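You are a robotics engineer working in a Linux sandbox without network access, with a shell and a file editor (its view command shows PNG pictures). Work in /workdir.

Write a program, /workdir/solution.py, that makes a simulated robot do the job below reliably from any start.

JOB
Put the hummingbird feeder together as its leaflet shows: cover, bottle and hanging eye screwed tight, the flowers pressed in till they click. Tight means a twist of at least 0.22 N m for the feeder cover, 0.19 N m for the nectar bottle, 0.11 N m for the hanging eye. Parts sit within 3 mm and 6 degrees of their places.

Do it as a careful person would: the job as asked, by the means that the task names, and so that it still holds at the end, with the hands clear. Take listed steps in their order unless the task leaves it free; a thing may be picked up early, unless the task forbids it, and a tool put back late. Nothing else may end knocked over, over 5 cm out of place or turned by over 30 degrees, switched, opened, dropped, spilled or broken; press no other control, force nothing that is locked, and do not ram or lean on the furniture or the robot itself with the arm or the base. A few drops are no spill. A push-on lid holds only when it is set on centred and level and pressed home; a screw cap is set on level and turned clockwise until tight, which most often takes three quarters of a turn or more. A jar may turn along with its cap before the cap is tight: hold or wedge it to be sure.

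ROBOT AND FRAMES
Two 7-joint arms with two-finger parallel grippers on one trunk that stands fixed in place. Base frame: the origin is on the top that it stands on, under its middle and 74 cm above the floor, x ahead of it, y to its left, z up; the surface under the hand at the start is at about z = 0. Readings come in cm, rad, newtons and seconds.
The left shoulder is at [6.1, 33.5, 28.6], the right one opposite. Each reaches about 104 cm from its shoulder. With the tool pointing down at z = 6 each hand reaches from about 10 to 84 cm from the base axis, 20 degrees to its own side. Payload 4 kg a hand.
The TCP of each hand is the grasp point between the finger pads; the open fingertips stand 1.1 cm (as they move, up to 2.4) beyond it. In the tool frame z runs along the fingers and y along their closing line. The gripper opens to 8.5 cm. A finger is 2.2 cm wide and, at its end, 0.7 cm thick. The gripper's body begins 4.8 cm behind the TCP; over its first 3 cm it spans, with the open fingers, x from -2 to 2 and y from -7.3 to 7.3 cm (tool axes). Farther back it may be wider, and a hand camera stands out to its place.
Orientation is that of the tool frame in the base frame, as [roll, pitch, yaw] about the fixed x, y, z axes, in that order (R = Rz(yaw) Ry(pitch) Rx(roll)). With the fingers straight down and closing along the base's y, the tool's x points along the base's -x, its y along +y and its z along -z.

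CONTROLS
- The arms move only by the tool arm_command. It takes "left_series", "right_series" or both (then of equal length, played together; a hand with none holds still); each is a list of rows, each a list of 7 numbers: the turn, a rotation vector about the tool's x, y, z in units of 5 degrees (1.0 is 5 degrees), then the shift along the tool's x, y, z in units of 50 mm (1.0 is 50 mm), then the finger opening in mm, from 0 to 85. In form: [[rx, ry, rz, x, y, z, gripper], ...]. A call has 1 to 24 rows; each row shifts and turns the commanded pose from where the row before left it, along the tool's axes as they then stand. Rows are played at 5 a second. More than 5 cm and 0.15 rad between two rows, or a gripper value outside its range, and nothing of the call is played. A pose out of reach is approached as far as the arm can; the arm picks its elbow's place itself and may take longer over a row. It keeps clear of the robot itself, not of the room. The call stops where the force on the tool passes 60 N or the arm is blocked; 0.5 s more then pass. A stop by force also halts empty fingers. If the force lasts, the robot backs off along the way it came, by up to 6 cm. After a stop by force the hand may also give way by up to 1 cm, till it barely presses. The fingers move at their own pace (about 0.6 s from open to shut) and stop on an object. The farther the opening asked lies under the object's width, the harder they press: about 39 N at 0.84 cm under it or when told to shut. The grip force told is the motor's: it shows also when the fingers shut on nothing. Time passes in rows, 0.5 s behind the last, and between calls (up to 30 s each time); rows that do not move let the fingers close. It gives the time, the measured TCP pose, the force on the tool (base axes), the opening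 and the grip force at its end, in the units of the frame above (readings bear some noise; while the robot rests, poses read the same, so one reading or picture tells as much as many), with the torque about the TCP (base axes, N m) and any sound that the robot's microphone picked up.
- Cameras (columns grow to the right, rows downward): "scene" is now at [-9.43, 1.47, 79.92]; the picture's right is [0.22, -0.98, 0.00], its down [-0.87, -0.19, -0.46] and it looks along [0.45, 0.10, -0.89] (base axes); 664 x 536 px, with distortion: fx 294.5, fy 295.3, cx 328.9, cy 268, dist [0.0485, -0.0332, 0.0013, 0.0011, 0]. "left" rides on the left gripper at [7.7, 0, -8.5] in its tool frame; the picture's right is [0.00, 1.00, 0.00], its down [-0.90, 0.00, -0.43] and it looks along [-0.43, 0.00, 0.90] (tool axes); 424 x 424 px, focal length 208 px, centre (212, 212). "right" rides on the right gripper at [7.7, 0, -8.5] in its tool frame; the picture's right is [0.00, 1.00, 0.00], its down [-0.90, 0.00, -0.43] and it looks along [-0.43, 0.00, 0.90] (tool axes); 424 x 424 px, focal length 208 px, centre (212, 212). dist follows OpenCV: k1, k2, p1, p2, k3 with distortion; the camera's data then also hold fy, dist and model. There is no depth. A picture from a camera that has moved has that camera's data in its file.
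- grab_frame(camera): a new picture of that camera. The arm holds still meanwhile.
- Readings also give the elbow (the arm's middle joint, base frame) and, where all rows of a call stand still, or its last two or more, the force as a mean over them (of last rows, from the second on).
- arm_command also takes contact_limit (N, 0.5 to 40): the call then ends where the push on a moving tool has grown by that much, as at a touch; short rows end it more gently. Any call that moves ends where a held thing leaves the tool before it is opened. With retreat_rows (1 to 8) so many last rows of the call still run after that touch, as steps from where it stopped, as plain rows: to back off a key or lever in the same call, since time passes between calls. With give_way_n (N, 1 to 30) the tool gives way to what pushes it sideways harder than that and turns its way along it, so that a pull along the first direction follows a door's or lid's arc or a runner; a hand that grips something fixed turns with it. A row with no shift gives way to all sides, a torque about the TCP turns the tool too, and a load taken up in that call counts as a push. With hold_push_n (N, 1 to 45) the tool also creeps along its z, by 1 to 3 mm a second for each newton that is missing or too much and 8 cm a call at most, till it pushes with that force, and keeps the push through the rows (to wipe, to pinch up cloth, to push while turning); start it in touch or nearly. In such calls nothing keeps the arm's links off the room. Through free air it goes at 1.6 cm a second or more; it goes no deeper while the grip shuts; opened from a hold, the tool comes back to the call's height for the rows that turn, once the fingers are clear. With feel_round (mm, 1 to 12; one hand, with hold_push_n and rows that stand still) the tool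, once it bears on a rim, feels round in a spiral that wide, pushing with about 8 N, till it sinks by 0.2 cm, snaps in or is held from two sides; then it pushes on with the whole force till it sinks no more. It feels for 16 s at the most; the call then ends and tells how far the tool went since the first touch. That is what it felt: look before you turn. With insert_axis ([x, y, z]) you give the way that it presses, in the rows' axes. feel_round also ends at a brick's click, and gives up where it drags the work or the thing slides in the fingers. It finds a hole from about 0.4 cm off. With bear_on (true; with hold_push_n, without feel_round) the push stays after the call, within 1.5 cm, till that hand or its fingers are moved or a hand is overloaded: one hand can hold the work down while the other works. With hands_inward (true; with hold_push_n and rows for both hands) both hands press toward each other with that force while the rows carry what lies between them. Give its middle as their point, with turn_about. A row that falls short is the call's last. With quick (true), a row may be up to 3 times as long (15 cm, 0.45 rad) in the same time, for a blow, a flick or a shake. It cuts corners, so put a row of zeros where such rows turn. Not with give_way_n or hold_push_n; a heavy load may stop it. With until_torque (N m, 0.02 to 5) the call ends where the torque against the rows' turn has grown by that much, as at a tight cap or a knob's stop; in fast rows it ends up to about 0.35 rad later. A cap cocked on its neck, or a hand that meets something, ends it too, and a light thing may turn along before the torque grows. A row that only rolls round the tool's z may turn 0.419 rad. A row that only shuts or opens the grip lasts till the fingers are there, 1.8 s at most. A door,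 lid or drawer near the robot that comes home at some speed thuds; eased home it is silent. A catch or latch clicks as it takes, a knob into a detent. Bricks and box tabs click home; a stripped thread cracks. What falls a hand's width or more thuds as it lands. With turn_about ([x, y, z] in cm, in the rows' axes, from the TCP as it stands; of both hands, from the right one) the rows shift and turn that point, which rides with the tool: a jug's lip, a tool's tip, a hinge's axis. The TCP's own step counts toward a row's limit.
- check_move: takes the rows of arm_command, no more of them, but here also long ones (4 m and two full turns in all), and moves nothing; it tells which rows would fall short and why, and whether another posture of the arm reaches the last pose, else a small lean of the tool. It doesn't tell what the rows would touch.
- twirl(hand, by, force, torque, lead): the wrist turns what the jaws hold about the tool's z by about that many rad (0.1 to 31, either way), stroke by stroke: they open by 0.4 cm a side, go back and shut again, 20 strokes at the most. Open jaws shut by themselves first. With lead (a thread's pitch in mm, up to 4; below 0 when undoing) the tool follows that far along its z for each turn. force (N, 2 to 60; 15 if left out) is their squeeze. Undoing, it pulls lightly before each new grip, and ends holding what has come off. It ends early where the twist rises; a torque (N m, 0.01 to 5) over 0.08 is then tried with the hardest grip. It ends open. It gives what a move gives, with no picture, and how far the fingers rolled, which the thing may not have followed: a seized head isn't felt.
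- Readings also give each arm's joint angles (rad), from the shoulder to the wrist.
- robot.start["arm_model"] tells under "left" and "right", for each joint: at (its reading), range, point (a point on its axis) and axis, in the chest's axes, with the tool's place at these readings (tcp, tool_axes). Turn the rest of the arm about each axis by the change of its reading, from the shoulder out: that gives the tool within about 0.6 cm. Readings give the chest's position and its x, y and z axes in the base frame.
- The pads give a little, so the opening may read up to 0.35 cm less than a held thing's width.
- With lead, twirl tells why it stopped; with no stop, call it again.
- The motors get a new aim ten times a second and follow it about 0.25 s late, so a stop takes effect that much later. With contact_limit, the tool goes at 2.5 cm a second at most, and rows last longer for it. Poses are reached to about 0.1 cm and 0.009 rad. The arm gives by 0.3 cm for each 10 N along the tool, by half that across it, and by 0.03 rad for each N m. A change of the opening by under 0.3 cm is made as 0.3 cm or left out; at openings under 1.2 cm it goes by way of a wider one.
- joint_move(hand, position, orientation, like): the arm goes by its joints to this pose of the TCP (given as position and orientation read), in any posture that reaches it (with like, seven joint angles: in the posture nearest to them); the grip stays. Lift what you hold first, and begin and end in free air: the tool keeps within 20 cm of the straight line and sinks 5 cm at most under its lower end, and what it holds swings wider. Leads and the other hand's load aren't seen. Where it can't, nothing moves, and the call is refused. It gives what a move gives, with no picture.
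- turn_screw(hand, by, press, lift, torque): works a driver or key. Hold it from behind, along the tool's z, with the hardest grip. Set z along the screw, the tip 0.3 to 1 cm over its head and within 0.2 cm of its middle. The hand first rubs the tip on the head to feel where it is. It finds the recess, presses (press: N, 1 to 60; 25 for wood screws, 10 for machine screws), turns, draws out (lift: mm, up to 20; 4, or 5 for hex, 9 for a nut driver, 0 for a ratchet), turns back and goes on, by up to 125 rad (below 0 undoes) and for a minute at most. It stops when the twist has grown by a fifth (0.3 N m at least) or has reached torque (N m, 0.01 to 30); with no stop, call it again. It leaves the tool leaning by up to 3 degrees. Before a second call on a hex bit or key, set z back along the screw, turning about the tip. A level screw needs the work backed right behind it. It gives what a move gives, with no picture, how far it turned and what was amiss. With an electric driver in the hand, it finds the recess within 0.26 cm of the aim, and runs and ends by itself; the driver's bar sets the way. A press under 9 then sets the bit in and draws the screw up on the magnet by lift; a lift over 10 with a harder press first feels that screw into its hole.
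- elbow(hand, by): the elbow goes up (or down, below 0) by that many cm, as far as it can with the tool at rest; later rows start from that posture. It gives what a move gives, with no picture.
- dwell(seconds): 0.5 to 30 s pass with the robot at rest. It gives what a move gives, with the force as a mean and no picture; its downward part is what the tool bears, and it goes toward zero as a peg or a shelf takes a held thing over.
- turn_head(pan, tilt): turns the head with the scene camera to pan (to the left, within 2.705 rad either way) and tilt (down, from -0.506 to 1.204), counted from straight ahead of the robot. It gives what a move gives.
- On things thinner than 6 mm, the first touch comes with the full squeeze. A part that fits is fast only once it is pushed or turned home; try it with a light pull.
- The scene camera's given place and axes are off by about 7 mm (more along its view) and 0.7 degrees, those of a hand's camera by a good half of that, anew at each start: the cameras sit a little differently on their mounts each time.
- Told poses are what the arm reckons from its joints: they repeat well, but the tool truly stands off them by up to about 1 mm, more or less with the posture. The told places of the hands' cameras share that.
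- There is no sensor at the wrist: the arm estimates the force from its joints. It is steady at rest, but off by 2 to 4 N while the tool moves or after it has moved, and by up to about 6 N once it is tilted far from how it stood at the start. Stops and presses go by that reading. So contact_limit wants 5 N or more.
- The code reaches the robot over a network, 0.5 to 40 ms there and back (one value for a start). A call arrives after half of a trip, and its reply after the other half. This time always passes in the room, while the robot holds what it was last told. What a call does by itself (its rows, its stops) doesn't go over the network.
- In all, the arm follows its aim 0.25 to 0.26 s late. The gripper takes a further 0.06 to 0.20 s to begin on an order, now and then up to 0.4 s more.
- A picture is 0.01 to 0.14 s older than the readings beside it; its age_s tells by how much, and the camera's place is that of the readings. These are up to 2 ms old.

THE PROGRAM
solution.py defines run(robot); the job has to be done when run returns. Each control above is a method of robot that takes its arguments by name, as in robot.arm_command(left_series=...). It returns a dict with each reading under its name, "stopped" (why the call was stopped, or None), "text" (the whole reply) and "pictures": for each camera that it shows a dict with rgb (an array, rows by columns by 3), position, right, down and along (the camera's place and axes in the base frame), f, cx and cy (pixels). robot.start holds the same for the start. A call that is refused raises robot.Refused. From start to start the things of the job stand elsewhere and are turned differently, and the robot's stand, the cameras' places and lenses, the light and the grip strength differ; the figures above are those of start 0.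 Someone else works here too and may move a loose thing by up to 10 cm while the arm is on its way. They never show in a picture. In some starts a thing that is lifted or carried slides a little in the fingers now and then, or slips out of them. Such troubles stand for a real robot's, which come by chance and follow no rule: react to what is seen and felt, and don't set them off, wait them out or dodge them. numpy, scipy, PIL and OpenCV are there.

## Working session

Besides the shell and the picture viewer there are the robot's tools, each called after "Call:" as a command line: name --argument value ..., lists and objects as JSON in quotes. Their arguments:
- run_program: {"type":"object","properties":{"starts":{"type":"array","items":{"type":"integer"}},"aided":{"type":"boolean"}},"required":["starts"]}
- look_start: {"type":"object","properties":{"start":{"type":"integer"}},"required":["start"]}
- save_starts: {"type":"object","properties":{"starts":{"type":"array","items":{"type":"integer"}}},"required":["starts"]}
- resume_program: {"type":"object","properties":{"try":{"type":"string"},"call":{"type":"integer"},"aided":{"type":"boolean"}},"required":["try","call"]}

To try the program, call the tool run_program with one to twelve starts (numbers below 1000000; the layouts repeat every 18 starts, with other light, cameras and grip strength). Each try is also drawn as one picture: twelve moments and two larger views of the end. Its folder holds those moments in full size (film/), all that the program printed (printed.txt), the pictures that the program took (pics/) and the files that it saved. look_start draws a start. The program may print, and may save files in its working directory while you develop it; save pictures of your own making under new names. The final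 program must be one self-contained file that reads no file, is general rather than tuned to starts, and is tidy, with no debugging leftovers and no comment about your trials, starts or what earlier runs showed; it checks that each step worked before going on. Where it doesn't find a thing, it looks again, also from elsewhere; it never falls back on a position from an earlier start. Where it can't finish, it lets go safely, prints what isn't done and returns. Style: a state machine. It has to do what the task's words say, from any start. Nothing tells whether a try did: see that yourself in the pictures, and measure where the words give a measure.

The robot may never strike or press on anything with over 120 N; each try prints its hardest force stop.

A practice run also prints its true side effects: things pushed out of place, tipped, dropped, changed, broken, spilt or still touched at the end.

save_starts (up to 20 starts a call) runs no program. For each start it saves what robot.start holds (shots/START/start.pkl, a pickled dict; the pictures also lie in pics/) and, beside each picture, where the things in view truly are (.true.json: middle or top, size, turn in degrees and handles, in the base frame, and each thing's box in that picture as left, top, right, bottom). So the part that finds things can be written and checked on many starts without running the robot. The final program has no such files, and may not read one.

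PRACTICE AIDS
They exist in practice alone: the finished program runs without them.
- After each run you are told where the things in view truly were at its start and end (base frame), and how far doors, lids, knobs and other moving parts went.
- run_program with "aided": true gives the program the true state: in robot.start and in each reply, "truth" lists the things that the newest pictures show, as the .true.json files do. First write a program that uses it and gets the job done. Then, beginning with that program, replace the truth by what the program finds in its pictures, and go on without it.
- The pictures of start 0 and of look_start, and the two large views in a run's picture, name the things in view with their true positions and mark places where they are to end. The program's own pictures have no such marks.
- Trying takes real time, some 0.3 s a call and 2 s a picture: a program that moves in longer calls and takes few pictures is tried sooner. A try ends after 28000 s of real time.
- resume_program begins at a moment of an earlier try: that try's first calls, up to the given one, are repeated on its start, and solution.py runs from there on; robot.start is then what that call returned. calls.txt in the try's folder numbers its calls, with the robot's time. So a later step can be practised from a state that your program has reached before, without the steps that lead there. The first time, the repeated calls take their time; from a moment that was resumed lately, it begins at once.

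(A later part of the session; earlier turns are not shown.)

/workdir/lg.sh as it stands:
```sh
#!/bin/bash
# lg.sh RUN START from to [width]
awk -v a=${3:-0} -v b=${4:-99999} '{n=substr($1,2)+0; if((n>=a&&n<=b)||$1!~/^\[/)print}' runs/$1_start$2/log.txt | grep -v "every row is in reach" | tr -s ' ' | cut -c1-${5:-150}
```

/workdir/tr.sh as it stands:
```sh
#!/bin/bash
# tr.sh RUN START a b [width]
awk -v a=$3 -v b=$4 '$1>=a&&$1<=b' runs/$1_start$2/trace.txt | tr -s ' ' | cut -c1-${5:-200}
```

Call:
run_program --starts '[127,128,129,130,132,133,135,137,138,139,140,143]'

```text
start 127: the program ran to its end; ended at 1079 s after 706 calls; force stops 0; side effects: none; picture: runs/041_start127/film.png
truly, at the start (base frame, cm): perch ring middle [42.5, 44.5, 1.4], turned -90.0 degrees; ant moat middle [35.9, 11.8, 2.0], turned -20.0 degrees; feeder cover middle [23.3, 2.8, 2.6], turned -172.0 degrees; feeding flower middle [27.9, 50.4, 2.1], turned -11.0 degrees; feeding flower middle [23.0, 47.8, 2.1], turned 141.0 degrees; feeding flower middle [16.7, 35.4, 1.2], turned -107.0 degrees; feeding flower middle [22.3, 39.4, 2.1], turned 149.0 degrees; feeding flower middle [25.6, 55.3, 2.1], turned 179.0 degrees; nectar bottle middle [58.4, -5.5, 2.8], turned 35.0 degrees; hanging eye middle [46.7, -1.9, 1.6], turned 162.0 degrees; orange t-shirt middle [41.9, 68.2, 3.8], its own corners (two of the hem, then the upper outer ends) [[40.4, 66.2, 0.5], [41.2, 71.3, 0.6], [38.4, 76.6, 0.5], [47.0, 63.6, 0.5]], the middle of its top edge [41.5, 70.8, 7.4], 18% lying open; dryer ball middle [24.7, 64.5, 3.2], turned -90.0 degrees; wash basket middle [36.9, 69.0, 2.8], turned -90.0 degrees; teal board middle [35.9, 21.0, 1.3], turned -90.0 degrees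; nectar basin middle [31.4, 23.5, 2.6], turned -90.0 degrees; hummingbird feeder leaflet middle [63.3, 21.0, 13.3], turned -90.0 degrees
truly, at the end (base frame, cm): perch ring middle [31.1, 23.7, 2.0], turned -137.0 degrees; ant moat middle [31.2, 23.6, 19.1], turned -19.0 degrees; feeder cover middle [31.2, 23.7, 5.0], turned -169.0 degrees; feeding flower middle [35.0, 25.7, 4.7], turned -100.0 degrees; feeding flower middle [30.4, 27.9, 4.7], turned 154.0 degrees; feeding flower middle [27.0, 24.3, 4.7], turned -107.0 degrees; feeding flower middle [34.3, 20.7, 4.7], turned 152.0 degrees; feeding flower middle [29.4, 19.8, 4.7], turned 152.0 degrees; nectar bottle middle [31.2, 23.7, 13.1], turned -120.0 degrees; hanging eye middle [31.2, 23.7, 22.6], turned 163.0 degrees; dryer ball middle [24.7, 64.5, 3.2], turned -90.0 degrees; orange t-shirt middle [41.9, 68.2, 3.8], its own corners (two of the hem, then the upper outer ends) [[40.4, 66.2, 0.5], [41.2, 71.3, 0.6], [38.4, 76.6, 0.5], [47.0, 63.6, 0.5]], the middle of its top edge [41.5, 70.8, 7.4], 18% lying open; wash basket middle [36.9, 69.0, 2.8], turned -90.0 degrees
[345 467s] setback: no way to put the nectar bottle down
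[706 1079s] the feeder is put together

start 128: the program ran to its end; ended at 1004 s after 710 calls; force stops 0; side effects: none; picture: runs/041_start128/film.png
truly, at the start (base frame, cm): perch ring middle [42.5, 44.5, 1.4], turned -90.0 degrees; ant moat middle [34.3, 8.8, 2.0], turned 91.0 degrees; feeder cover middle [21.2, -4.0, 2.6], turned 80.0 degrees; feeding flower middle [24.0, 43.8, 2.1], turned -4.0 degrees; feeding flower middle [29.9, 51.7, 2.1], turned -177.0 degrees; feeding flower middle [17.4, 14.0, 1.2], turned -44.0 degrees; feeding flower middle [22.1, 21.7, 2.1], turned 177.0 degrees; nectar bottle middle [50.5, -1.6, 3.7], turned 73.0 degrees; hanging eye middle [40.6, -11.3, 1.6], turned -164.0 degrees; orange t-shirt middle [41.9, 68.2, 3.8], its own corners (two of the hem, then the upper outer ends) [[40.4, 66.2, 0.5], [41.2, 71.3, 0.6], [38.4, 76.6, 0.5], [47.0, 63.6, 0.5]], the middle of its top edge [41.5, 70.8, 7.4], 18% lying open; wash basket middle [36.9, 69.0, 2.8], turned -90.0 degrees; dryer ball middle [24.7, 64.5, 3.2], turned -90.0 degrees; teal board middle [35.9, 21.0, 1.3], turned -90.0 degrees; nectar basin middle [31.4, 23.5, 2.6], turned -90.0 degrees; hummingbird feeder leaflet middle [63.3, 21.0, 13.3], turned -90.0 degrees; folded teal t-shirt middle [44.0, -26.3, 3.1], turned -89.0 degrees
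truly, at the end (base frame, cm): perch ring middle [31.9, 24.5, 2.0], turned -108.0 degrees; ant moat middle [31.9, 24.5, 19.1], turned 88.0 degrees; feeder cover middle [31.8, 24.5, 5.0], turned 73.0 degrees; feeding flower middle [34.3, 28.0, 4.7], turned 1.0 degrees; feeding flower middle [31.9, 20.2, 4.7], turned -147.0 degrees; feeding flower middle [27.8, 23.1, 4.7], turned -53.0 degrees; feeding flower middle [35.9, 23.2, 4.7], turned 153.0 degrees; feeding flower middle [29.3, 28.0, 4.7], turned 152.0 degrees; nectar bottle middle [31.8, 24.5, 13.1], turned -69.0 degrees; hanging eye middle [31.9, 24.5, 22.6], turned 169.0 degrees; orange t-shirt middle [41.9, 68.2, 3.8], its own corners (two of the hem, then the upper outer ends) [[40.4, 66.2, 0.5], [41.2, 71.3, 0.6], [38.4, 76.6, 0.5], [47.0, 63.6, 0.5]], the middle of its top edge [41.5, 70.8, 7.4], 18% lying open; wash basket middle [36.9, 69.0, 2.8], turned -90.0 degrees
[406 499s] setback: the part slipped out of the fingers
[710 1004s] the feeder is put together

start 129: the program ran to its end; ended at 1030 s after 688 calls; force stops 0; side effects: none; picture: runs/041_start129/film.png
truly, at the start (base frame, cm): perch ring middle [37.5, 29.5, 1.4], turned -90.0 degrees; ant moat middle [33.9, -17.2, 2.0], turned -90.0 degrees; feeder cover middle [15.9, -15.4, 2.6], turned 106.0 degrees; feeding flower middle [17.4, 39.6, 2.1], turned -176.0 degrees; feeding flower middle [18.3, 18.8, 2.1], turned -110.0 degrees; feeding flower middle [12.1, 23.2, 1.2], turned -98.0 degrees; feeding flower middle [12.3, 10.8, 1.2], turned 173.0 degrees; feeding flower middle [23.7, -4.7, 2.1], turned -96.0 degrees; nectar bottle middle [41.5, -19.3, 3.8], turned -6.0 degrees; hanging eye middle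 [33.7, -22.6, 1.6], turned 3.0 degrees; orange t-shirt middle [36.9, 53.2, 3.8], its own corners (two of the hem, then the upper outer ends) [[35.4, 51.2, 0.5], [36.2, 56.3, 0.6], [33.4, 61.6, 0.5], [42.0, 48.6, 0.5]], the middle of its top edge [36.5, 55.8, 7.4], 18% lying open; hummingbird feeder leaflet middle [58.3, 6.0, 13.3], turned -90.0 degrees; wash basket middle [31.9, 54.0, 2.8], turned -90.0 degrees; teal board middle [30.9, 6.0, 1.3], turned -90.0 degrees; nectar basin middle [26.4, 8.5, 2.6], turned -90.0 degrees; citrus press middle [85.0, 19.0, 27.5], turned 0.0 degrees
truly, at the end (base frame, cm): perch ring middle [26.5, 9.3, 2.0], turned -130.0 degrees; ant moat middle [26.6, 9.3, 19.1], turned -84.0 degrees; feeder cover middle [26.6, 9.3, 5.0], turned 90.0 degrees; feeding flower middle [27.9, 5.2, 4.7], turned -163.0 degrees; feeding flower middle [27.9, 13.4, 4.7], turned -143.0 degrees; feeding flower middle [23.1, 11.8, 4.7], turned -121.0 degrees; feeding flower middle [23.1, 6.7, 4.7], turned -99.0 degrees; nectar bottle middle [26.6, 9.3, 13.1], turned -146.0 degrees; hanging eye middle [26.5, 9.3, 22.6], turned -64.0 degrees; orange t-shirt middle [36.9, 53.2, 3.8], its own corners (two of the hem, then the upper outer ends) [[35.4, 51.2, 0.5], [36.2, 56.3, 0.6], [33.4, 61.6, 0.5], [42.0, 48.6, 0.5]], the middle of its top edge [36.5, 55.8, 7.4], 18% lying open; wash basket middle [31.9, 54.0, 2.8], turned -90.0 degrees; wooden tray middle [19.0, -38.0, 1.6], turned -90.0 degrees; folded teal t-shirt middle [39.0, -41.3, 3.1], turned -89.0 degrees; folded blue t-shirt middle [38.8, -41.0, 1.0], turned -91.0 degrees
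truly, parts that move: press lever turns from -85 (shut) to 13 (open) degrees: -85 at the start, -85 to -85 on the way, -85 at the end
[688 1030s] the feeder is put together

start 130: the program ran to its end; ended at 915 s after 627 calls; force stops 0; side effects: none; picture: runs/041_start130/film.png
truly, at the start (base frame, cm): perch ring middle [42.5, 29.5, 1.4], turned -90.0 degrees; ant moat middle [38.9, -17.2, 2.0], turned -90.0 degrees; feeder cover middle [20.6, -21.5, 2.6], turned -33.0 degrees; feeding flower middle [19.8, 23.3, 2.1], turned 99.0 degrees; feeding flower middle [25.6, -0.3, 2.1], turned 0.0 degrees; feeding flower middle [27.3, 36.7, 2.1], turned 55.0 degrees; feeding flower middle [25.6, 21.8, 2.1], turned -58.0 degrees; feeding flower middle [19.5, 38.3, 2.1], turned -89.0 degrees; nectar bottle middle [47.4, -24.0, 9.3], turned -90.0 degrees; hanging eye middle [47.7, -16.2, 1.6], turned -124.0 degrees; hummingbird feeder leaflet middle [63.3, 6.0, 13.3], turned -90.0 degrees; teal board middle [35.9, 6.0, 1.3], turned -90.0 degrees; nectar basin middle [31.4, 8.5, 2.6], turned -90.0 degrees; folded teal t-shirt middle [44.0, -41.3, 3.1], turned -89.0 degrees; orange t-shirt middle [41.9, 53.2, 3.8], its own corners (two of the hem, then the upper outer ends) [[40.4, 51.2, 0.5], [41.2, 56.4, 0.6], [38.3, 61.6, 0.5], [47.0, 48.6, 0.5]], the middle of its top edge [41.5, 55.8, 7.4], 18% lying open; folded blue t-shirt middle [43.8, -41.0, 1.0], turned -91.0 degrees
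truly, at the end (base frame, cm): perch ring middle [31.5, 8.8, 2.0], turned -179.0 degrees; ant moat middle [31.5, 8.8, 19.1], turned -87.0 degrees; feeder cover middle [31.5, 8.9, 5.0], turned -43.0 degrees; feeding flower middle [28.5, 5.8, 4.7], turned 3.0 degrees; feeding flower middle [32.0, 13.2, 4.7], turned 82.0 degrees; feeding flower middle [27.6, 10.7, 4.7], turned -63.0 degrees; feeding flower middle [33.6, 5.1, 4.7], turned -44.0 degrees; nectar bottle middle [31.5, 8.9, 13.1], turned 83.0 degrees; hanging eye middle [31.5, 8.9, 22.6], turned -62.0 degrees; dryer ball middle [24.7, 49.5, 3.2], turned -90.0 degrees; wash basket middle [36.9, 54.0, 2.8], turned -90.0 degrees; orange t-shirt middle [41.9, 53.2, 3.8], its own corners (two of the hem, then the upper outer ends) [[40.4, 51.2, 0.5], [41.2, 56.4, 0.6], [38.3, 61.6, 0.5], [47.0, 48.6, 0.5]], the middle of its top edge [41.5, 55.8, 7.4], 18% lying open; wooden tray middle [24.0, -38.0, 1.6], turned -90.0 degrees; folded teal t-shirt middle [44.0, -41.3, 3.1], turned -89.0 degrees; folded blue t-shirt middle [43.8, -41.0, 1.0], turned -91.0 degrees
truly, parts that move: press lever turns from -85 (shut) to 13 (open) degrees: -85 at the start, -85 to -85 on the way, -85 at the end
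[627 915s] the feeder is put together

start 132: the program ran to its end; ended at 940 s after 658 calls; force stops 0; side effects: none; picture: runs/041_start132/film.png
truly, at the start (base frame, cm): perch ring middle [37.5, 29.5, 1.4], turned -90.0 degrees; ant moat middle [30.6, -17.5, 2.0], turned -124.0 degrees; feeder cover middle [15.5, -9.7, 2.6], turned -157.0 degrees; feeding flower middle [18.2, 32.1, 2.1], turned -45.0 degrees; feeding flower middle [15.0, 37.4, 2.1], turned -35.0 degrees; feeding flower middle [13.3, 30.5, 1.2], turned 66.0 degrees; feeding flower middle [13.3, 11.7, 1.2], turned -131.0 degrees; feeding flower middle [17.9, 20.5, 2.1], turned 69.0 degrees; nectar bottle middle [42.4, -24.0, 9.3], turned -90.0 degrees; hanging eye middle [40.7, -18.9, 1.6], turned 12.0 degrees; hummingbird feeder leaflet middle [58.3, 6.0, 13.3], turned -90.0 degrees; teal board middle [30.9, 6.0, 1.3], turned -90.0 degrees; nectar basin middle [26.4, 8.5, 2.6], turned -90.0 degrees; orange t-shirt middle [36.9, 53.2, 3.8], its own corners (two of the hem, then the upper outer ends) [[35.4, 51.2, 0.5], [36.2, 56.3, 0.6], [33.4, 61.6, 0.5], [42.0, 48.6, 0.5]], the middle of its top edge [36.5, 55.8, 7.4], 18% lying open; wash basket middle [31.9, 54.0, 2.8], turned -90.0 degrees; dryer ball middle [19.7, 49.5, 3.2], turned -90.0 degrees
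truly, at the end (base frame, cm): perch ring middle [26.2, 8.8, 2.0], turned -119.0 degrees; ant moat middle [26.2, 8.9, 19.1], turned -133.0 degrees; feeder cover middle [26.2, 8.9, 5.0], turned -156.0 degrees; feeding flower middle [25.4, 4.7, 4.7], turned 103.0 degrees; feeding flower middle [22.0, 8.4, 4.7], turned -34.0 degrees; feeding flower middle [30.0, 6.7, 4.7], turned 64.0 degrees; feeding flower middle [24.5, 12.8, 4.7], turned -137.0 degrees; nectar bottle middle [26.2, 8.9, 13.1], turned 95.0 degrees; hanging eye middle [26.2, 8.9, 22.6], turned -72.0 degrees; orange t-shirt middle [36.9, 53.2, 3.8], its own corners (two of the hem, then the upper outer ends) [[35.4, 51.2, 0.5], [36.2, 56.3, 0.6], [33.4, 61.6, 0.5], [42.0, 48.6, 0.5]], the middle of its top edge [36.5, 55.8, 7.4], 18% lying open; wash basket middle [31.9, 54.0, 2.8], turned -90.0 degrees; folded teal t-shirt middle [39.0, -41.3, 3.1], turned -89.0 degrees; wooden tray middle [19.0, -38.0, 1.6], turned -90.0 degrees; folded blue t-shirt middle [38.8, -41.0, 1.0], turned -91.0 degrees
[658 940s] the feeder is put together

start 133: the program ran to its end; ended at 984 s after 690 calls; force stops 0; side effects: none; picture: runs/041_start133/film.png
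truly, at the start (base frame, cm): perch ring middle [37.5, 29.5, 1.4], turned -90.0 degrees; ant moat middle [33.4, -18.8, 2.0], turned 89.0 degrees; feeder cover middle [19.8, -11.8, 2.6], turned -86.0 degrees; feeding flower middle [22.8, 25.3, 2.1], turned -46.0 degrees; feeding flower middle [19.1, 30.2, 2.1], turned -128.0 degrees; feeding flower middle [12.4, 12.5, 1.2], turned -172.0 degrees; feeding flower middle [17.7, 18.0, 2.1], turned -123.0 degrees; feeding flower middle [17.7, 35.9, 2.1], turned 89.0 degrees; nectar bottle middle [49.0, -22.3, 3.5], turned -67.0 degrees; hanging eye middle [40.0, -19.7, 1.6], turned 139.0 degrees; hummingbird feeder leaflet middle [58.3, 6.0, 13.3], turned -90.0 degrees; orange t-shirt middle [36.9, 53.2, 3.8], its own corners (two of the hem, then the upper outer ends) [[35.4, 51.2, 0.5], [36.2, 56.3, 0.6], [33.4, 61.6, 0.5], [42.0, 48.6, 0.5]], the middle of its top edge [36.5, 55.8, 7.4], 18% lying open; wash basket middle [31.9, 54.0, 2.8], turned -90.0 degrees; teal board middle [30.9, 6.0, 1.3], turned -90.0 degrees; nectar basin middle [26.4, 8.5, 2.6], turned -90.0 degrees; juice glass middle [85.0, -7.0, 20.5], turned 180.0 degrees
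truly, at the end (base frame, cm): perch ring middle [26.5, 9.4, 2.0], turned -44.0 degrees; ant moat middle [26.5, 9.4, 19.1], turned 86.0 degrees; feeder cover middle [26.5, 9.5, 5.0], turned -76.0 degrees; feeding flower middle [22.3, 8.4, 4.7], turned -107.0 degrees; feeding flower middle [26.1, 5.2, 4.7], turned -134.0 degrees; feeding flower middle [29.3, 12.7, 4.7], turned -180.0 degrees; feeding flower middle [24.2, 13.1, 4.7], turned -125.0 degrees; feeding flower middle [30.4, 7.8, 4.7], turned 114.0 degrees; nectar bottle middle [26.5, 9.5, 13.1], turned 128.0 degrees; hanging eye middle [26.5, 9.5, 22.6], turned -76.0 degrees; orange t-shirt middle [36.9, 53.2, 3.8], its own corners (two of the hem, then the upper outer ends) [[35.4, 51.2, 0.5], [36.2, 56.3, 0.6], [33.4, 61.6, 0.5], [42.0, 48.6, 0.5]], the middle of its top edge [36.5, 55.8, 7.4], 18% lying open; wash basket middle [31.9, 54.0, 2.8], turned -90.0 degrees; folded teal t-shirt middle [39.0, -41.3, 3.1], turned -89.0 degrees; wooden tray middle [19.0, -38.0, 1.6], turned -90.0 degrees; folded blue t-shirt middle [38.8, -41.0, 1.0], turned -91.0 degrees
[690 984s] the feeder is put together

start 135: the program ran to its end; ended at 892 s after 601 calls; force stops 0; side effects: none; picture: runs/041_start135/film.png
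truly, at the start (base frame, cm): perch ring middle [37.5, 29.5, 1.4], turned -90.0 degrees; ant moat middle [33.9, -17.2, 2.0], turned -90.0 degrees; feeder cover middle [21.0, -16.9, 2.6], turned 109.0 degrees; feeding flower middle [13.5, 26.4, 1.2], turned -144.0 degrees; feeding flower middle [18.0, 37.0, 2.1], turned 142.0 degrees; feeding flower middle [15.3, 12.4, 2.1], turned 134.0 degrees; feeding flower middle [26.2, -2.5, 2.1], turned -124.0 degrees; feeding flower middle [14.2, 18.9, 2.1], turned 60.0 degrees; nectar bottle middle [42.4, -24.0, 9.3], turned -90.0 degrees; hanging eye middle [41.2, -18.1, 1.6], turned 113.0 degrees; hummingbird feeder leaflet middle [58.3, 6.0, 13.3], turned -90.0 degrees; teal board middle [30.9, 6.0, 1.3], turned -90.0 degrees; nectar basin middle [26.4, 8.5, 2.6], turned -90.0 degrees; orange t-shirt middle [36.9, 53.2, 3.8], its own corners (two of the hem, then the upper outer ends) [[35.4, 51.2, 0.5], [36.2, 56.3, 0.6], [33.4, 61.6, 0.5], [42.0, 48.6, 0.5]], the middle of its top edge [36.5, 55.8, 7.4], 18% lying open; citrus press middle [85.0, 19.0, 27.5], turned 0.0 degrees; wash basket middle [31.9, 54.0, 2.8], turned -90.0 degrees
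truly, at the end (base frame, cm): perch ring middle [26.4, 8.6, 2.0], turned 170.0 degrees; ant moat middle [26.4, 8.6, 19.1], turned -88.0 degrees; feeder cover middle [26.3, 8.6, 5.0], turned 111.0 degrees; feeding flower middle [22.2, 9.7, 4.7], turned -143.0 degrees; feeding flower middle [26.1, 12.9, 4.7], turned 121.0 degrees; feeding flower middle [24.0, 5.0, 4.7], turned -156.0 degrees; feeding flower middle [29.1, 5.3, 4.7], turned 74.0 degrees; nectar bottle middle [26.3, 8.6, 13.1], turned 91.0 degrees; hanging eye middle [26.3, 8.6, 22.6], turned -62.0 degrees; orange t-shirt middle [36.9, 53.2, 3.8], its own corners (two of the hem, then the upper outer ends) [[35.4, 51.2, 0.5], [36.2, 56.3, 0.6], [33.4, 61.6, 0.5], [42.0, 48.6, 0.5]], the middle of its top edge [36.5, 55.8, 7.4], 18% lying open; wash basket middle [31.9, 54.0, 2.8], turned -90.0 degrees; folded teal t-shirt middle [39.0, -41.3, 3.1], turned -89.0 degrees; wooden tray middle [19.0, -38.0, 1.6], turned -90.0 degrees; folded blue t-shirt middle [38.8, -41.0, 1.0], turned -91.0 degrees
truly, parts that move: press lever turns from -85 (shut) to 13 (open) degrees: -85 at the start, -85 to -85 on the way, -85 at the end
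[601 892s] the feeder is put together

start 137: the program ran to its end; ended at 1413 s after 887 calls; force stops 0; side effects: none; picture: runs/041_start137/film.png
truly, at the start (base frame, cm): perch ring middle [37.5, 29.5, 1.4], turned -90.0 degrees; ant moat middle [33.9, -17.2, 2.0], turned -90.0 degrees; feeder cover middle [22.5, -16.6, 2.6], turned -82.0 degrees; feeding flower middle [14.4, 9.1, 2.1], turned 167.0 degrees; feeding flower middle [15.7, 32.5, 2.1], turned 131.0 degrees; feeding flower middle [15.5, -4.9, 2.1], turned -60.0 degrees; feeding flower middle [12.2, 25.8, 1.2], turned -89.0 degrees; feeding flower middle [18.9, 39.3, 2.1], turned 133.0 degrees; nectar bottle middle [46.3, -18.8, 3.7], turned 74.0 degrees; hanging eye middle [48.8, -26.3, 0.9], turned -9.0 degrees; hummingbird feeder leaflet middle [58.3, 6.0, 13.3], turned -90.0 degrees; teal board middle [30.9, 6.0, 1.3], turned -90.0 degrees; nectar basin middle [26.4, 8.5, 2.6], turned -90.0 degrees; orange t-shirt middle [36.9, 53.2, 3.8], its own corners (two of the hem, then the upper outer ends) [[35.4, 51.2, 0.5], [36.2, 56.3, 0.6], [33.4, 61.6, 0.5], [42.0, 48.6, 0.5]], the middle of its top edge [36.5, 55.8, 7.4], 18% lying open; wash basket middle [31.9, 54.0, 2.8], turned -90.0 degrees; dryer ball middle [19.7, 49.5, 3.2], turned -90.0 degrees
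truly, at the end (base frame, cm): perch ring middle [26.0, 9.2, 2.0], turned -52.0 degrees; ant moat middle [26.0, 9.1, 19.1], turned -99.0 degrees; feeder cover middle [26.1, 9.1, 5.0], turned -85.0 degrees; feeding flower middle [24.4, 13.1, 4.7], turned 165.0 degrees; feeding flower middle [29.7, 6.9, 4.7], turned 122.0 degrees; feeding flower middle [21.8, 8.8, 4.7], turned -113.0 degrees; feeding flower middle [29.3, 11.9, 4.7], turned -85.0 degrees; feeding flower middle [25.1, 5.0, 4.7], turned -63.0 degrees; nectar bottle middle [26.1, 9.1, 13.1], turned 80.0 degrees; hanging eye middle [26.1, 9.1, 22.6], turned 169.0 degrees; dryer ball middle [19.7, 49.5, 3.2], turned -90.0 degrees; orange t-shirt middle [36.9, 53.2, 3.8], its own corners (two of the hem, then the upper outer ends) [[35.4, 51.2, 0.5], [36.2, 56.3, 0.6], [33.4, 61.6, 0.5], [42.0, 48.6, 0.5]], the middle of its top edge [36.5, 55.8, 7.4], 18% lying open; wash basket middle [31.9, 54.0, 2.8], turned -90.0 degrees; folded teal t-shirt middle [39.0, -41.3, 3.1], turned -89.0 degrees; wooden tray middle [19.0, -38.0, 1.6], turned -90.0 degrees; folded blue t-shirt middle [38.8, -41.0, 1.0], turned -91.0 degrees
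truly, parts that move: press lever turns from -85 (shut) to 13 (open) degrees: -85 at the start, -85 to -85 on the way, -85 at the end
[726 1104s] setback: the right arm is held up
[879 1413s] the feeder is put together

start 138: the program ran to its end; ended at 1010 s after 677 calls; force stops 0; side effects: none; picture: runs/041_start138/film.png
truly, at the start (base frame, cm): perch ring middle [37.5, 29.5, 1.4], turned -90.0 degrees; ant moat middle [31.2, -20.7, 2.0], turned -6.0 degrees; feeder cover middle [17.5, -8.5, 2.6], turned 55.0 degrees; feeding flower middle [14.2, 37.1, 2.1], turned -141.0 degrees; feeding flower middle [16.8, 32.5, 2.1], turned 149.0 degrees; feeding flower middle [12.1, 24.6, 1.2], turned -54.0 degrees; feeding flower middle [18.1, 26.1, 2.1], turned -46.0 degrees; feeding flower middle [14.5, 17.3, 2.1], turned 160.0 degrees; nectar bottle middle [42.4, -24.0, 9.3], turned -90.0 degrees; hanging eye middle [42.4, -17.5, 1.6], turned -119.0 degrees; orange t-shirt middle [36.9, 53.2, 3.8], its own corners (two of the hem, then the upper outer ends) [[35.4, 51.2, 0.5], [36.2, 56.3, 0.6], [33.4, 61.6, 0.5], [42.0, 48.6, 0.5]], the middle of its top edge [36.5, 55.8, 7.4], 18% lying open; wash basket middle [31.9, 54.0, 2.8], turned -90.0 degrees; hummingbird feeder leaflet middle [58.6, 8.8, 13.3], turned -91.0 degrees; teal board middle [30.9, 6.0, 1.3], turned -90.0 degrees; nectar basin middle [26.4, 8.5, 2.6], turned -90.0 degrees; dryer ball middle [19.7, 49.5, 3.2], turned -90.0 degrees
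truly, at the end (base frame, cm): perch ring middle [26.4, 8.9, 2.0], turned -33.0 degrees; ant moat middle [26.5, 8.9, 19.1], turned -8.0 degrees; feeder cover middle [26.5, 8.9, 5.0], turned 63.0 degrees; feeding flower middle [22.2, 8.3, 4.7], turned -141.0 degrees; feeding flower middle [30.3, 6.9, 4.7], turned 140.0 degrees; feeding flower middle [24.6, 12.8, 4.7], turned -55.0 degrees; feeding flower middle [25.8, 4.7, 4.7], turned -105.0 degrees; feeding flower middle [29.5, 11.9, 4.7], turned -169.0 degrees; nectar bottle middle [26.5, 8.9, 13.1], turned 90.0 degrees; hanging eye middle [26.5, 8.9, 22.6], turned -49.0 degrees; orange t-shirt middle [36.9, 53.2, 3.8], its own corners (two of the hem, then the upper outer ends) [[35.4, 51.2, 0.5], [36.2, 56.3, 0.6], [33.4, 61.6, 0.5], [42.0, 48.6, 0.5]], the middle of its top edge [36.5, 55.8, 7.4], 18% lying open; wash basket middle [31.9, 54.0, 2.8], turned -90.0 degrees; folded teal t-shirt middle [39.0, -41.3, 3.1], turned -89.0 degrees; wooden tray middle [19.0, -38.0, 1.6], turned -90.0 degrees; folded blue t-shirt middle [38.8, -41.0, 1.0], turned -91.0 degrees
[486 645s] setback: the part slipped out of the fingers
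[677 1010s] the feeder is put together

start 139: the program ran to its end; ended at 1114 s after 771 calls; force stops 0; side effects: none; picture: runs/041_start139/film.png
truly, at the start (base frame, cm): perch ring middle [37.5, 29.5, 1.4], turned -90.0 degrees; ant moat middle [33.9, -17.2, 2.0], turned -90.0 degrees; feeder cover middle [21.6, -13.1, 2.6], turned 76.0 degrees; feeding flower middle [18.3, 21.3, 2.1], turned -2.0 degrees; feeding flower middle [18.0, 30.5, 2.1], turned -90.0 degrees; feeding flower middle [25.9, 24.7, 2.1], turned 136.0 degrees; feeding flower middle [22.8, 20.5, 2.1], turned 85.0 degrees; feeding flower middle [12.9, 12.8, 1.2], turned 134.0 degrees; nectar bottle middle [42.4, -24.0, 9.3], turned -90.0 degrees; hanging eye middle [35.1, -22.9, 1.6], turned 116.0 degrees; orange t-shirt middle [36.9, 53.2, 3.8], its own corners (two of the hem, then the upper outer ends) [[35.4, 51.2, 0.5], [36.2, 56.3, 0.6], [33.4, 61.6, 0.5], [42.0, 48.6, 0.5]], the middle of its top edge [36.5, 55.8, 7.4], 18% lying open; wash basket middle [31.9, 54.0, 2.8], turned -90.0 degrees; hummingbird feeder leaflet middle [58.3, 6.0, 13.3], turned -90.0 degrees; teal board middle [30.9, 6.0, 1.3], turned -90.0 degrees; nectar basin middle [26.4, 8.5, 2.6], turned -90.0 degrees; dryer ball middle [19.7, 49.5, 3.2], turned -90.0 degrees
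truly, at the end (base frame, cm): perch ring middle [26.9, 8.6, 2.0], turned -33.0 degrees; ant moat middle [26.8, 8.6, 19.1], turned -84.0 degrees; feeder cover middle [26.9, 8.6, 5.0], turned 74.0 degrees; feeding flower middle [24.2, 12.0, 4.7], turned 11.0 degrees; feeding flower middle [22.8, 7.2, 4.7], turned 144.0 degrees; feeding flower middle [27.0, 4.3, 4.7], turned 84.0 degrees; feeding flower middle [29.3, 12.2, 4.7], turned 143.0 degrees; nectar bottle middle [26.9, 8.6, 13.1], turned 102.0 degrees; hanging eye middle [26.9, 8.7, 22.6], turned -72.0 degrees; orange t-shirt middle [36.9, 53.2, 3.8], its own corners (two of the hem, then the upper outer ends) [[35.4, 51.2, 0.5], [36.2, 56.3, 0.6], [33.4, 61.6, 0.5], [42.0, 48.6, 0.5]], the middle of its top edge [36.5, 55.8, 7.4], 18% lying open; wash basket middle [31.9, 54.0, 2.8], turned -90.0 degrees; folded teal t-shirt middle [39.0, -41.3, 3.1], turned -89.0 degrees; wooden tray middle [19.0, -38.0, 1.6], turned -90.0 degrees; folded blue t-shirt middle [38.8, -41.0, 1.0], turned -91.0 degrees
[95 147s] setback: the perch ring does not sit in its place
[152 241s] setback: the fingers shut to 0.0 cm at the perch ring
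[537 713s] setback: the part slipped out of the fingers
[771 1114s] the feeder is put together

start 140: the program ran to its end; ended at 957 s after 626 calls; force stops 0; side effects: none; picture: runs/041_start140/film.png
truly, at the start (base frame, cm): perch ring middle [37.5, 29.5, 1.4], turned -90.0 degrees; ant moat middle [31.5, -21.0, 2.0], turned 0.0 degrees; feeder cover middle [16.0, -6.5, 2.6], turned -8.0 degrees; feeding flower middle [18.0, 20.1, 2.1], turned -85.0 degrees; feeding flower middle [15.7, 35.0, 2.1], turned -5.0 degrees; feeding flower middle [19.0, 27.0, 2.1], turned -142.0 degrees; feeding flower middle [12.8, 3.7, 1.2], turned 75.0 degrees; feeding flower middle [14.7, 24.7, 2.1], turned -7.0 degrees; nectar bottle middle [42.4, -24.0, 9.3], turned -90.0 degrees; hanging eye middle [28.1, -14.2, 1.6], turned 26.0 degrees; hummingbird feeder leaflet middle [58.3, 6.0, 13.3], turned -90.0 degrees; teal board middle [30.9, 6.0, 1.3], turned -90.0 degrees; nectar basin middle [26.4, 8.5, 2.6], turned -90.0 degrees; orange t-shirt middle [36.9, 53.2, 3.8], its own corners (two of the hem, then the upper outer ends) [[35.4, 51.2, 0.5], [36.2, 56.3, 0.6], [33.4, 61.6, 0.5], [42.0, 48.6, 0.5]], the middle of its top edge [36.5, 55.8, 7.4], 18% lying open; wash basket middle [31.9, 54.0, 2.8], turned -90.0 degrees; dryer ball middle [19.7, 49.5, 3.2], turned -90.0 degrees
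truly, at the end (base frame, cm): perch ring middle [26.3, 8.9, 2.0], turned -45.0 degrees; ant moat middle [26.2, 8.9, 19.1], turned -5.0 degrees; feeder cover middle [26.3, 8.9, 5.0], turned -5.0 degrees; feeding flower middle [22.1, 7.9, 4.7], turned -58.0 degrees; feeding flower middle [24.0, 12.5, 4.7], turned -28.0 degrees; feeding flower middle [25.9, 4.6, 4.7], turned -75.0 degrees; feeding flower middle [29.1, 12.1, 4.7], turned 61.0 degrees; feeding flower middle [30.2, 7.2, 4.7], turned -5.0 degrees; nectar bottle middle [26.3, 8.9, 13.1], turned 103.0 degrees; hanging eye middle [26.3, 8.9, 22.6], turned -78.0 degrees; orange t-shirt middle [36.9, 53.2, 3.8], its own corners (two of the hem, then the upper outer ends) [[35.4, 51.2, 0.5], [36.2, 56.3, 0.6], [33.4, 61.6, 0.5], [42.0, 48.6, 0.5]], the middle of its top edge [36.5, 55.8, 7.4], 18% lying open; wash basket middle [31.9, 54.0, 2.8], turned -90.0 degrees; folded teal t-shirt middle [39.0, -41.3, 3.1], turned -89.0 degrees; wooden tray middle [19.0, -38.0, 1.6], turned -90.0 degrees; folded blue t-shirt middle [38.8, -41.0, 1.0], turned -91.0 degrees
[626 957s] the feeder is put together

start 143: the program ran to its end; ended at 923 s after 612 calls; force stops 0; side effects: none; picture: runs/041_start143/film.png
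truly, at the start (base frame, cm): perch ring middle [37.5, 39.5, 1.4], turned -90.0 degrees; ant moat middle [27.8, 2.1, 2.0], turned -167.0 degrees; feeder cover middle [13.6, -12.4, 2.6], turned -177.0 degrees; feeding flower middle [16.1, 33.9, 2.1], turned 103.0 degrees; feeding flower middle [25.9, 46.7, 2.1], turned -147.0 degrees; feeding flower middle [19.3, 48.1, 2.1], turned -150.0 degrees; feeding flower middle [15.9, 26.3, 2.1], turned -102.0 degrees; feeding flower middle [17.9, 43.3, 2.1], turned 36.0 degrees; nectar bottle middle [49.9, -10.6, 3.3], turned 18.0 degrees; hanging eye middle [33.4, -15.0, 3.3], turned -90.0 degrees; orange t-shirt middle [36.9, 63.2, 3.8], its own corners (two of the hem, then the upper outer ends) [[35.4, 61.2, 0.5], [36.2, 66.3, 0.6], [33.4, 71.6, 0.5], [42.0, 58.6, 0.5]], the middle of its top edge [36.5, 65.8, 7.4], 18% lying open; hummingbird feeder leaflet middle [58.3, 16.0, 13.3], turned -90.0 degrees; teal board middle [30.9, 16.0, 1.3], turned -90.0 degrees; nectar basin middle [26.4, 18.5, 2.6], turned -90.0 degrees; wash basket middle [31.9, 64.0, 2.8], turned -90.0 degrees; dryer ball middle [19.7, 59.5, 3.2], turned -90.0 degrees
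truly, at the end (base frame, cm): perch ring middle [26.3, 19.3, 2.0], turned -100.0 degrees; ant moat middle [26.3, 19.2, 19.1], turned -177.0 degrees; feeder cover middle [26.2, 19.2, 5.0], turned -48.0 degrees; feeding flower middle [22.5, 21.4, 4.7], turned 105.0 degrees; feeding flower middle [27.2, 23.4, 4.7], turned 160.0 degrees; feeding flower middle [23.0, 16.4, 4.7], turned -61.0 degrees; feeding flower middle [30.5, 19.7, 4.7], turned -98.0 degrees; feeding flower middle [28.0, 15.3, 4.7], turned 54.0 degrees; nectar bottle middle [26.2, 19.2, 13.1], turned -87.0 degrees; hanging eye middle [26.3, 19.3, 22.6], turned -123.0 degrees; dryer ball middle [19.7, 59.5, 3.2], turned -90.0 degrees; orange t-shirt middle [36.9, 63.2, 3.8], its own corners (two of the hem, then the upper outer ends) [[35.4, 61.2, 0.5], [36.2, 66.3, 0.6], [33.4, 71.6, 0.5], [42.0, 58.6, 0.5]], the middle of its top edge [36.5, 65.8, 7.4], 18% lying open; wash basket middle [31.9, 64.0, 2.8], turned -90.0 degrees; folded teal t-shirt middle [39.0, -31.3, 3.1], turned -89.0 degrees; wooden tray middle [19.0, -28.0, 1.6], turned -90.0 degrees; folded blue t-shirt middle [38.8, -31.0, 1.0], turned -91.0 degrees
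[612 923s] the feeder is put together
```

```bash
cd /workdir; ./lg.sh 041 127 328 360 150 | uniq -w 60; echo; ./lg.sh 041 137 690 800 170; ./tr.sh 041 137 716 728 190 | sed -E 's/ T\[.*gap/ gap/'
```

```text
[329 447s] step: set the bottle in
[329 447s] seen bottle [58.29 -5.47 2.86] lean 90 moved 0.00 score 0.31
[333 457s] plan right nectar bottle tilt -1.57 h 8.20 cost 1.35 tool z [ 0. -0. -1.] to feeder
[333 457s] seen bottle [58.46 -5.48 2.86] lean 90 moved 0.19 score 0.54
[335 458s] seen bottle [58.48 -5.5 2.86] lean 90 moved 0.04 score 0.50
[342 465s] gap 5.60
[344 466s] held bottle [58.54 -5.52 7.97] lean 89 ch [ 0.02 -0.21 0.06] 0.9d 
[345 467s] noway right [58.54 -5.67 8.97] -> [41.09 13.48 21.2 ] no free way for the right arm cpu 1.48
[345 467s] noway right [58.54 -5.67 8.97] -> [22.38 23.47 20.2 ] no free way for the right arm cpu 1.22
[345 467s] noway right [58.54 -5.67 8.97] -> [31.35 9.57 21.2 ] no free way for the right arm cpu 1.50
[345 467s] noway right [58.54 -5.67 8.97] -> [31.63 9.59 21.2 ] no free way for the right arm cpu 1.51
[345 467s] noway right [58.54 -5.67 8.97] -> [31.07 22.64 18.6 ] no free way for the right arm cpu 1.19
[345 467s] noway right [58.54 -5.67 8.97] -> [30.82 22.77 18.6 ] no free way for the right arm cpu 0.98
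[345 467s] setback: no way to put the nectar bottle down
[345 467s] step: recover
[357 498s] lowered [-0.21] at [-0.01 0.01 -0.21] tool z [ 0. -0.01 -1. ]

[697 1074s] held eye [23.49 11.34 28.23] lean 0 ch [0. 0.01 0.01] 0.2d 
[697 1074s] seen feeder [26.26 8.54 2.69] lean 1 moved 0.15 score 0.64
[699 1075s] held eye [26.18 8.66 25.64] lean 0 ch [ 0. 0.01 -0.03] 0.0d 
[699 1075s] seen feeder [26.26 8.6 2.7 ] lean 0 moved 0.05 score 0.65
[705 1082s] lowered [-0.07] at [ 0.14 -0.03 -0.07] tool z [-0.5 0.87 -0. ]
[707 1084s] step: screw the hanging eye tight
[711 1089s] plan right hanging eye tilt 0.00 h 3.30 cost 0.07 tool z [ 0. -0.01 -1. ] to
[711 1089s] seen feeder [26.18 8.71 2.6 ] lean 0 moved 0.13 score 0.63
[713 1090s] seen feeder [26.18 8.7 2.59] lean 0 moved 0.06 score 0.66
[713 1090s] on feeder eye [26.21 8.76 23.12] lean 1 share 0.81
[717 1097s] ! right hand out of reach, approached as far as the arm can: row 5 (row 5: the arm would meet the robot's body; short by 0.3 cm and 0.0 rad)
[718 1098s] ! right hand out of reach, approached as far as the arm can: row 1 (row 1: the arm would meet the robot's body; short by 1.1 cm and 0.0 rad)
[719 1098s] ! right hand out of reach, approached as far as the arm can: row 1 (row 1: the arm would meet the robot's body; short by 1.1 cm and 0.0 rad)
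[720 1099s] ! right hand out of reach, approached as far as the arm can: row 1 (row 1: the arm would meet the robot's body; short by 1.1 cm and 0.0 rad)
[721 1100s] ! right hand out of reach, approached as far as the arm can: row 1 (row 1: the arm would meet the robot's body; short by 1.1 cm and 0.0 rad)
[722 1101s] ! right hand out of reach, approached as far as the arm can: row 1 (row 1: the arm would meet the robot's body; short by 0.8 cm and 0.0 rad)
[723 1101s] ! right hand out of reach, approached as far as the arm can: row 1 (row 1: the arm would meet the robot's body; short by 0.8 cm and 0.0 rad)
[724 1102s] ! right hand out of reach, approached as far as the arm can: row 1 (row 1: the arm would meet the robot's body; short by 0.5 cm and 0.0 rad)
[725 1103s] ! right hand out of reach, approached as far as the arm can: row 1 (row 1: the arm would meet the robot's body; short by 0.5 cm and 0.0 rad)
[726 1104s] ! right hand out of reach, approached as far as the arm can: row 1 (row 1: the arm would meet the robot's body; short by 0.5 cm and 0.0 rad)
[726 1104s] setback: the right arm is held up
[726 1104s] step: recover
[728 1106s] step: look the table over
[762 1177s] seen feeder [26.21 8.65 2.61] lean 0 moved 0.06 score 0.72
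[762 1177s] on feeder eye [26.3 8.62 23.17] lean 0 share 0.65
[762 1177s] read ['perch ring', 'feeder cover', 'nectar bottle', 'ant moat', 'hanging eye'] {2: True, 3: True, 0: True, 4: True, 1: True}
[762 1177s] step: screw the hanging eye tight
[770 1192s] plan right hanging eye tilt 0.00 h 3.30 cost 0.36 tool z [-0.01 0. -1. ] to
[770 1192s] seen feeder [26.17 8.72 2.61] lean 0 moved 0.08 score 0.67
[773 1196s] seen feeder [26.16 8.71 2.6 ] lean 0 moved 0.03 score 0.69
[773 1196s] on feeder eye [26.25 8.64 23.19] lean 0 share 0.76
[779 1203s] gap 0.64
[781 1208s] push 8.00 rows 9 d [ 0.03 0.05 -0.02] F [2.1 2.2 8.1] Tz 0.06 
[782 1209s] room 0.30 of 4.49 q [ 1.44 0.42 0.47 1.52 -0.19 1.24 -2.61] slack [ 0.17 -1. ] free [ 58.91 34.1 29.48 54.18 -11.27] other [-0.37 -0.03 0.6 1.84 0.02 1.32 -2.
[787 1221s] push 8.00 rows 11 d [-0.01 0.22 -0.03] F [ 0.9 -0.1 8.2] Tz 0.01 
[788 1222s] room 0.30 of 3.89 q [ 0.9 0.43 -0.33 1.5 0.15 1.23 -2.47] slack [0.31 0.04] free [ 1.69 4.92 27.09 19.68 20.1 ] other [-0.37 -0.03 0.6 1.84 0.02 1.32 -2.48]
[793 1235s] push 8.00 rows 13 d [ 0.02 -0.09 -0.07] F [ 0.5 -2.3 9.1] Tz 0.08 
[794 1236s] room 0.30 of 3.29 q [ 0.95 0.43 -0.25 1.5 0.11 1.23 -2.58] slack [ 0.2 -1. ] free [ 58.91 34.1 29.48 54.18 -11.27] other [-0.37 -0.03 0.6 1.84 0.02 1.32 -2.48
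[799 1248s] push 8.00 rows 12 d [ 0.03 -0.04 -0.05] F [-1.1 -2.2 6. ] Tz -0.05 
[800 1249s] room 0.30 of 3.59 q [ 0.96 0.43 -0.24 1.5 0.11 1.23 -2.43] slack [0.35 0.08] free [ 1.63 4.89 27.06 19.69 20.2 ] other [-0.37 -0.03 0.59 1.84 0.02 1.32 -2.48]
716 1095.5 arm_c r n1 sum [ 0.24 0.1 -0.25 -0.03 0.06 0.04] g42 {} p[26.23 8.81 28.34] o[-3.12 -0.01 -2.71] F[-0.1 -0.8 0. ] gap 4.16 Q[ 1.89 0.87 1.66 1.45 -0.86 1.72 -3.0
717 1097.0 arm_c r n7 sum [-0.17 -0.08 0.1 0.01 0.04 2.77] g42 {'contact_limit': 8} p[26.23 8.82 26.64] o[-3.12 -0.01 -2.71] F[ 0.1 -0.4 1.5] gap 4.16 Q[ 1.89 0.87 1.62 1.49
718 1097.7 arm_c r n1 sum [-0.17 -0.08 0.1 0.02 0. 1.07] g42 {} p[26.24 8.82 26.65] o[-3.12 -0.01 -2.71] F[ 0.1 -0.3 1.5] gap 4.16 Q[ 1.89 0.87 1.62 1.49 -0.85 1.67 -3.06]
719 1098.5 arm_c r n1 sum [-0.17 -0.08 0.1 0.03 0.01 1.08] g42 {} p[26.24 8.82 26.66] o[-3.12 -0.01 -2.71] F[ 0.1 -0.4 1.5] gap 4.16 Q[ 1.89 0.87 1.62 1.49 -0.85 1.67 -3.0
720 1099.2 arm_c r n1 sum [-0.17 -0.08 0.1 0.03 0.01 1.09] g42 {} p[26.24 8.81 26.66] o[-3.12 -0.01 -2.71] F[ 0. -0.4 1.5] gap 4.16 Q[ 1.89 0.87 1.62 1.49 -0.85 1.67 -3.0
721 1099.9 arm_c r n1 sum [-0.17 -0.08 0.1 0.02 0.02 1.09] g42 {} p[26.24 8.81 26.65] o[-3.12 -0.01 -2.71] F[ 0.1 -0.3 1.5] gap 4.16 Q[ 1.89 0.87 1.62 1.49 -0.85 1.67 -3.06]
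722 1100.7 arm_c r n1 sum [-0.12 -0.05 0.07 0.02 0.01 0.76] g42 {} p[26.24 8.81 26.66] o[-3.12 -0.01 -2.71] F[ 0. -0.3 1.5] gap 4.16 Q[ 1.89 0.87 1.62 1.49 -0.85 1.67 -3.
723 1101.4 arm_c r n1 sum [-0.12 -0.05 0.07 0.02 0.01 0.77] g42 {} p[26.24 8.82 26.66] o[-3.12 -0.01 -2.71] F[ 0. -0.3 1.5] gap 4.16 Q[ 1.89 0.87 1.62 1.49 -0.85 1.67 -3.
724 1102.1 arm_c r n1 sum [-0.09 -0.04 0.05 0.01 0. 0.54] g42 {} p[26.24 8.81 26.66] o[-3.12 -0.01 -2.71] F[ 0.1 -0.3 1.5] gap 4.16 Q[ 1.89 0.87 1.62 1.49 -0.85 1.67 -3.06]
725 1102.9 arm_c r n1 sum [-0.09 -0.04 0.05 0.01 0.01 0.54] g42 {} p[26.24 8.81 26.66] o[-3.12 -0.01 -2.71] F[ 0. -0.4 1.5] gap 4.16 Q[ 1.89 0.87 1.62 1.49 -0.85 1.67 -3.
726 1103.6 arm_c r n1 sum [-0.09 -0.04 0.05 0.01 0.01 0.54] g42 {} p[26.24 8.82 26.66] o[-3.12 -0.01 -2.71] F[ 0. -0.3 1.5] gap 4.16 Q[ 1.89 0.87 1.62 1.49 -0.85 1.67 -3.
727 1104.5 arm_c r n1 sum [0. 0. 0. 0. 0. 0.] g54 {} p[26.24 8.82 26.66] o[-3.12 -0.01 -2.71] F[ 0. -0.3 1.4] gap 5.36 Q[ 1.89 0.87 1.62 1.49 -0.85 1.67 -3.06]
728 1105.9 arm_c r n4 sum [ 0. 0. 0. 0. 0. -4.5] g54 {} p[26.23 8.89 31.13] o[-3.12 -0.01 -2.71] F[-1.5 -0.6 0.3] gap 5.36 Q[ 1.87 0.87 1.72 1.38 -0.87 1.81 -3.06]
```

```bash
cd /workdir; ./lg.sh 041 139 50 215 150
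```

```text
[58 99s] stock ring [37.57 29.45 1.43] lean 0 0.81
[58 99s] stock cover [ 21.63 -13.11 2.57] lean 0 0.61
[58 99s] stock bottle [ 42.58 -23.97 9.31] lean 0 0.62
[58 99s] stock moat [ 34.11 -17.28 2. ] lean 0 0.89
[58 99s] stock eye [ 35.36 -22.87 1.61] lean 101 0.78
[58 99s] stock flower [18.34 21.25 2.14] lean 0 0.70
[58 99s] stock flower [22.83 20.44 2.12] lean 0 0.60
[58 99s] stock flower [18.03 30.49 2.09] lean 0 0.59
[58 99s] stock flower [13. 12.77 1.25] lean 0 0.56
[58 99s] stock flower [25.95 24.72 2.09] lean 0 0.55
[58 99s] step: put the perch ring over the basin
[58 99s] seen ring [37.57 29.45 1.43] lean 0 moved 0.00 score 0.81
[62 117s] plan right perch ring tilt 0.00 h 0.60 cost 0.29 tool z [ 0. 0. -1.] to feeder
[62 117s] seen ring [37.59 29.49 1.41] lean 0 moved 0.05 score 0.82
[64 118s] seen ring [37.58 29.48 1.43] lean 0 moved 0.03 score 0.73
[71 124s] gap 0.51
[73 126s] held ring [37.49 29.17 5.46] lean 1 ch [-0.29 0.11 0. ] 0.9d 
[78 129s] held ring [26.44 4.5 9.28] lean 0 ch [-0.02 0.05 0.01] 0.2d 
[78 129s] seen feeder [26.5 8.48 2.6 ] lean 0 moved 0.02 score 0.95
[80 130s] held ring [26.59 8.37 6.29] lean 0 ch [-0.04 0.01 -0.02] 0.7d 
[80 130s] seen feeder [26.55 8.45 2.61] lean 0 moved 0.07 score 0.92
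[87 139s] lowered [-0.29] at [-0.08 0.07 -0.29] tool z [ 0.01 0. -1. ]
[95 147s] seen feeder [26.37 8.51 2.65] lean 0 moved 0.20 score 0.51
[95 147s] on feeder ring [26.42 8.52 2.61] lean 5 share 0.87
[95 147s] setback: the perch ring does not sit in its place
[95 147s] step: recover
[97 149s] step: look the table over
[127 194s] seen feeder [26.44 8.53 2.62] lean 0 moved 0.13 score 0.56
[127 194s] on feeder ring [26.46 8.53 2.52] lean 5 share 0.94
[127 194s] read [] {}
[127 194s] stock ring [26.46 8.53 2.52] lean 5 0.94
[127 194s] stock cover [ 21.65 -13.14 2.56] lean 0 0.73
[127 194s] stock bottle [ 42.46 -24.01 9.25] lean 0 0.64
[127 194s] stock moat [ 34.04 -17.23 1.99] lean 0 0.89
[127 194s] stock eye [ 35.24 -22.87 1.6 ] lean 101 0.75
[127 194s] stock flower [18.11 30.5 2.09] lean 0 0.64
[127 194s] stock flower [18.39 21.31 2.1 ] lean 0 0.63
[127 194s] stock flower [25.99 24.69 2.1 ] lean 0 0.63
[127 194s] stock flower [22.89 20.51 2.09] lean 0 0.60
[127 194s] stock flower [12.96 12.82 1.2 ] lean 0 0.55
[127 194s] step: put the perch ring over the basin
[127 194s] seen ring [26.46 8.53 2.52] lean 5 moved 0.00 score 0.94
[137 229s] plan right perch ring tilt 0.00 h 0.60 cost 0.37 tool z [-0.08 -0.01 -1. ] to feeder
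[137 229s] seen ring [26.51 8.64 2.68] lean 5 moved 0.20 score 0.82
[139 230s] seen ring [26.54 8.64 2.67] lean 5 moved 0.04 score 0.80
[152 241s] setback: the fingers shut to 0.0 cm at the perch ring
[152 241s] step: recover
[154 243s] step: look the table over
[187 294s] seen feeder [26.85 8.38 2.59] lean 0 moved 0.14 score 0.70
[187 294s] on feeder ring [26.75 8.35 1.89] lean 0 share 0.92
[187 294s] read ['perch ring'] {}
[187 294s] stock cover [ 21.68 -13.17 2.61] lean 0 0.72
[187 294s] stock bottle [ 42.43 -23.97 9.28] lean 0 0.33
[187 294s] stock moat [ 34.01 -17.26 2.02] lean 0 0.91
[187 294s] stock eye [ 35.22 -22.88 1.62] lean 101 0.75
[187 294s] stock flower [18.1 30.54 2.08] lean 0 0.68
[187 294s] stock flower [18.41 21.31 2.11] lean 0 0.65
[187 294s] stock flower [13.04 12.83 1.21] lean 0 0.63
[187 294s] stock flower [25.98 24.7 2.09] lean 0 0.61
[187 294s] stock flower [22.89 20.49 2.1 ] lean 0 0.59
[187 294s] step: set the cover on
[187 294s] seen cover [ 21.68 -13.17 2.61] lean 0 moved 0.00 score 0.72
[191 311s] plan left feeder cover tilt 0.00 h 2.60 cost 0.77 tool z [ 0. -0. -1.] to feeder
[191 311s] seen cover [ 21.61 -13.06 2.59] lean 0 moved 0.13 score 0.82
[193 312s] seen cover [ 21.62 -13.06 2.57] lean 0 moved 0.03 score 0.78
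[197 316s] gap 4.13
[199 318s] held cover [ 21.61 -13.02 6.73] lean 0 ch [ 0.01 -0.07 0.01] 0.5d 
[204 322s] held cover [30.77 8.26 10.45] lean 0 ch [ 0.02 -0.02 0.02] 0.1d 
[204 322s] seen feeder [26.72 8.35 2.6 ] lean 0 moved 0.14 score 0.78
[206 323s] held cover [26.76 8.44 7.56] lean 0 ch [-0.02 0. -0.02] 0.1d 
[206 323s] seen feeder [26.7 8.39 2.59] lean 0 moved 0.05 score 0.76
[212 329s] lowered [-0.06] at [ 0.03 0.04 -0.06] tool z [-0. -0.01 -1. ]
[214 331s] step: screw the cover tight
```

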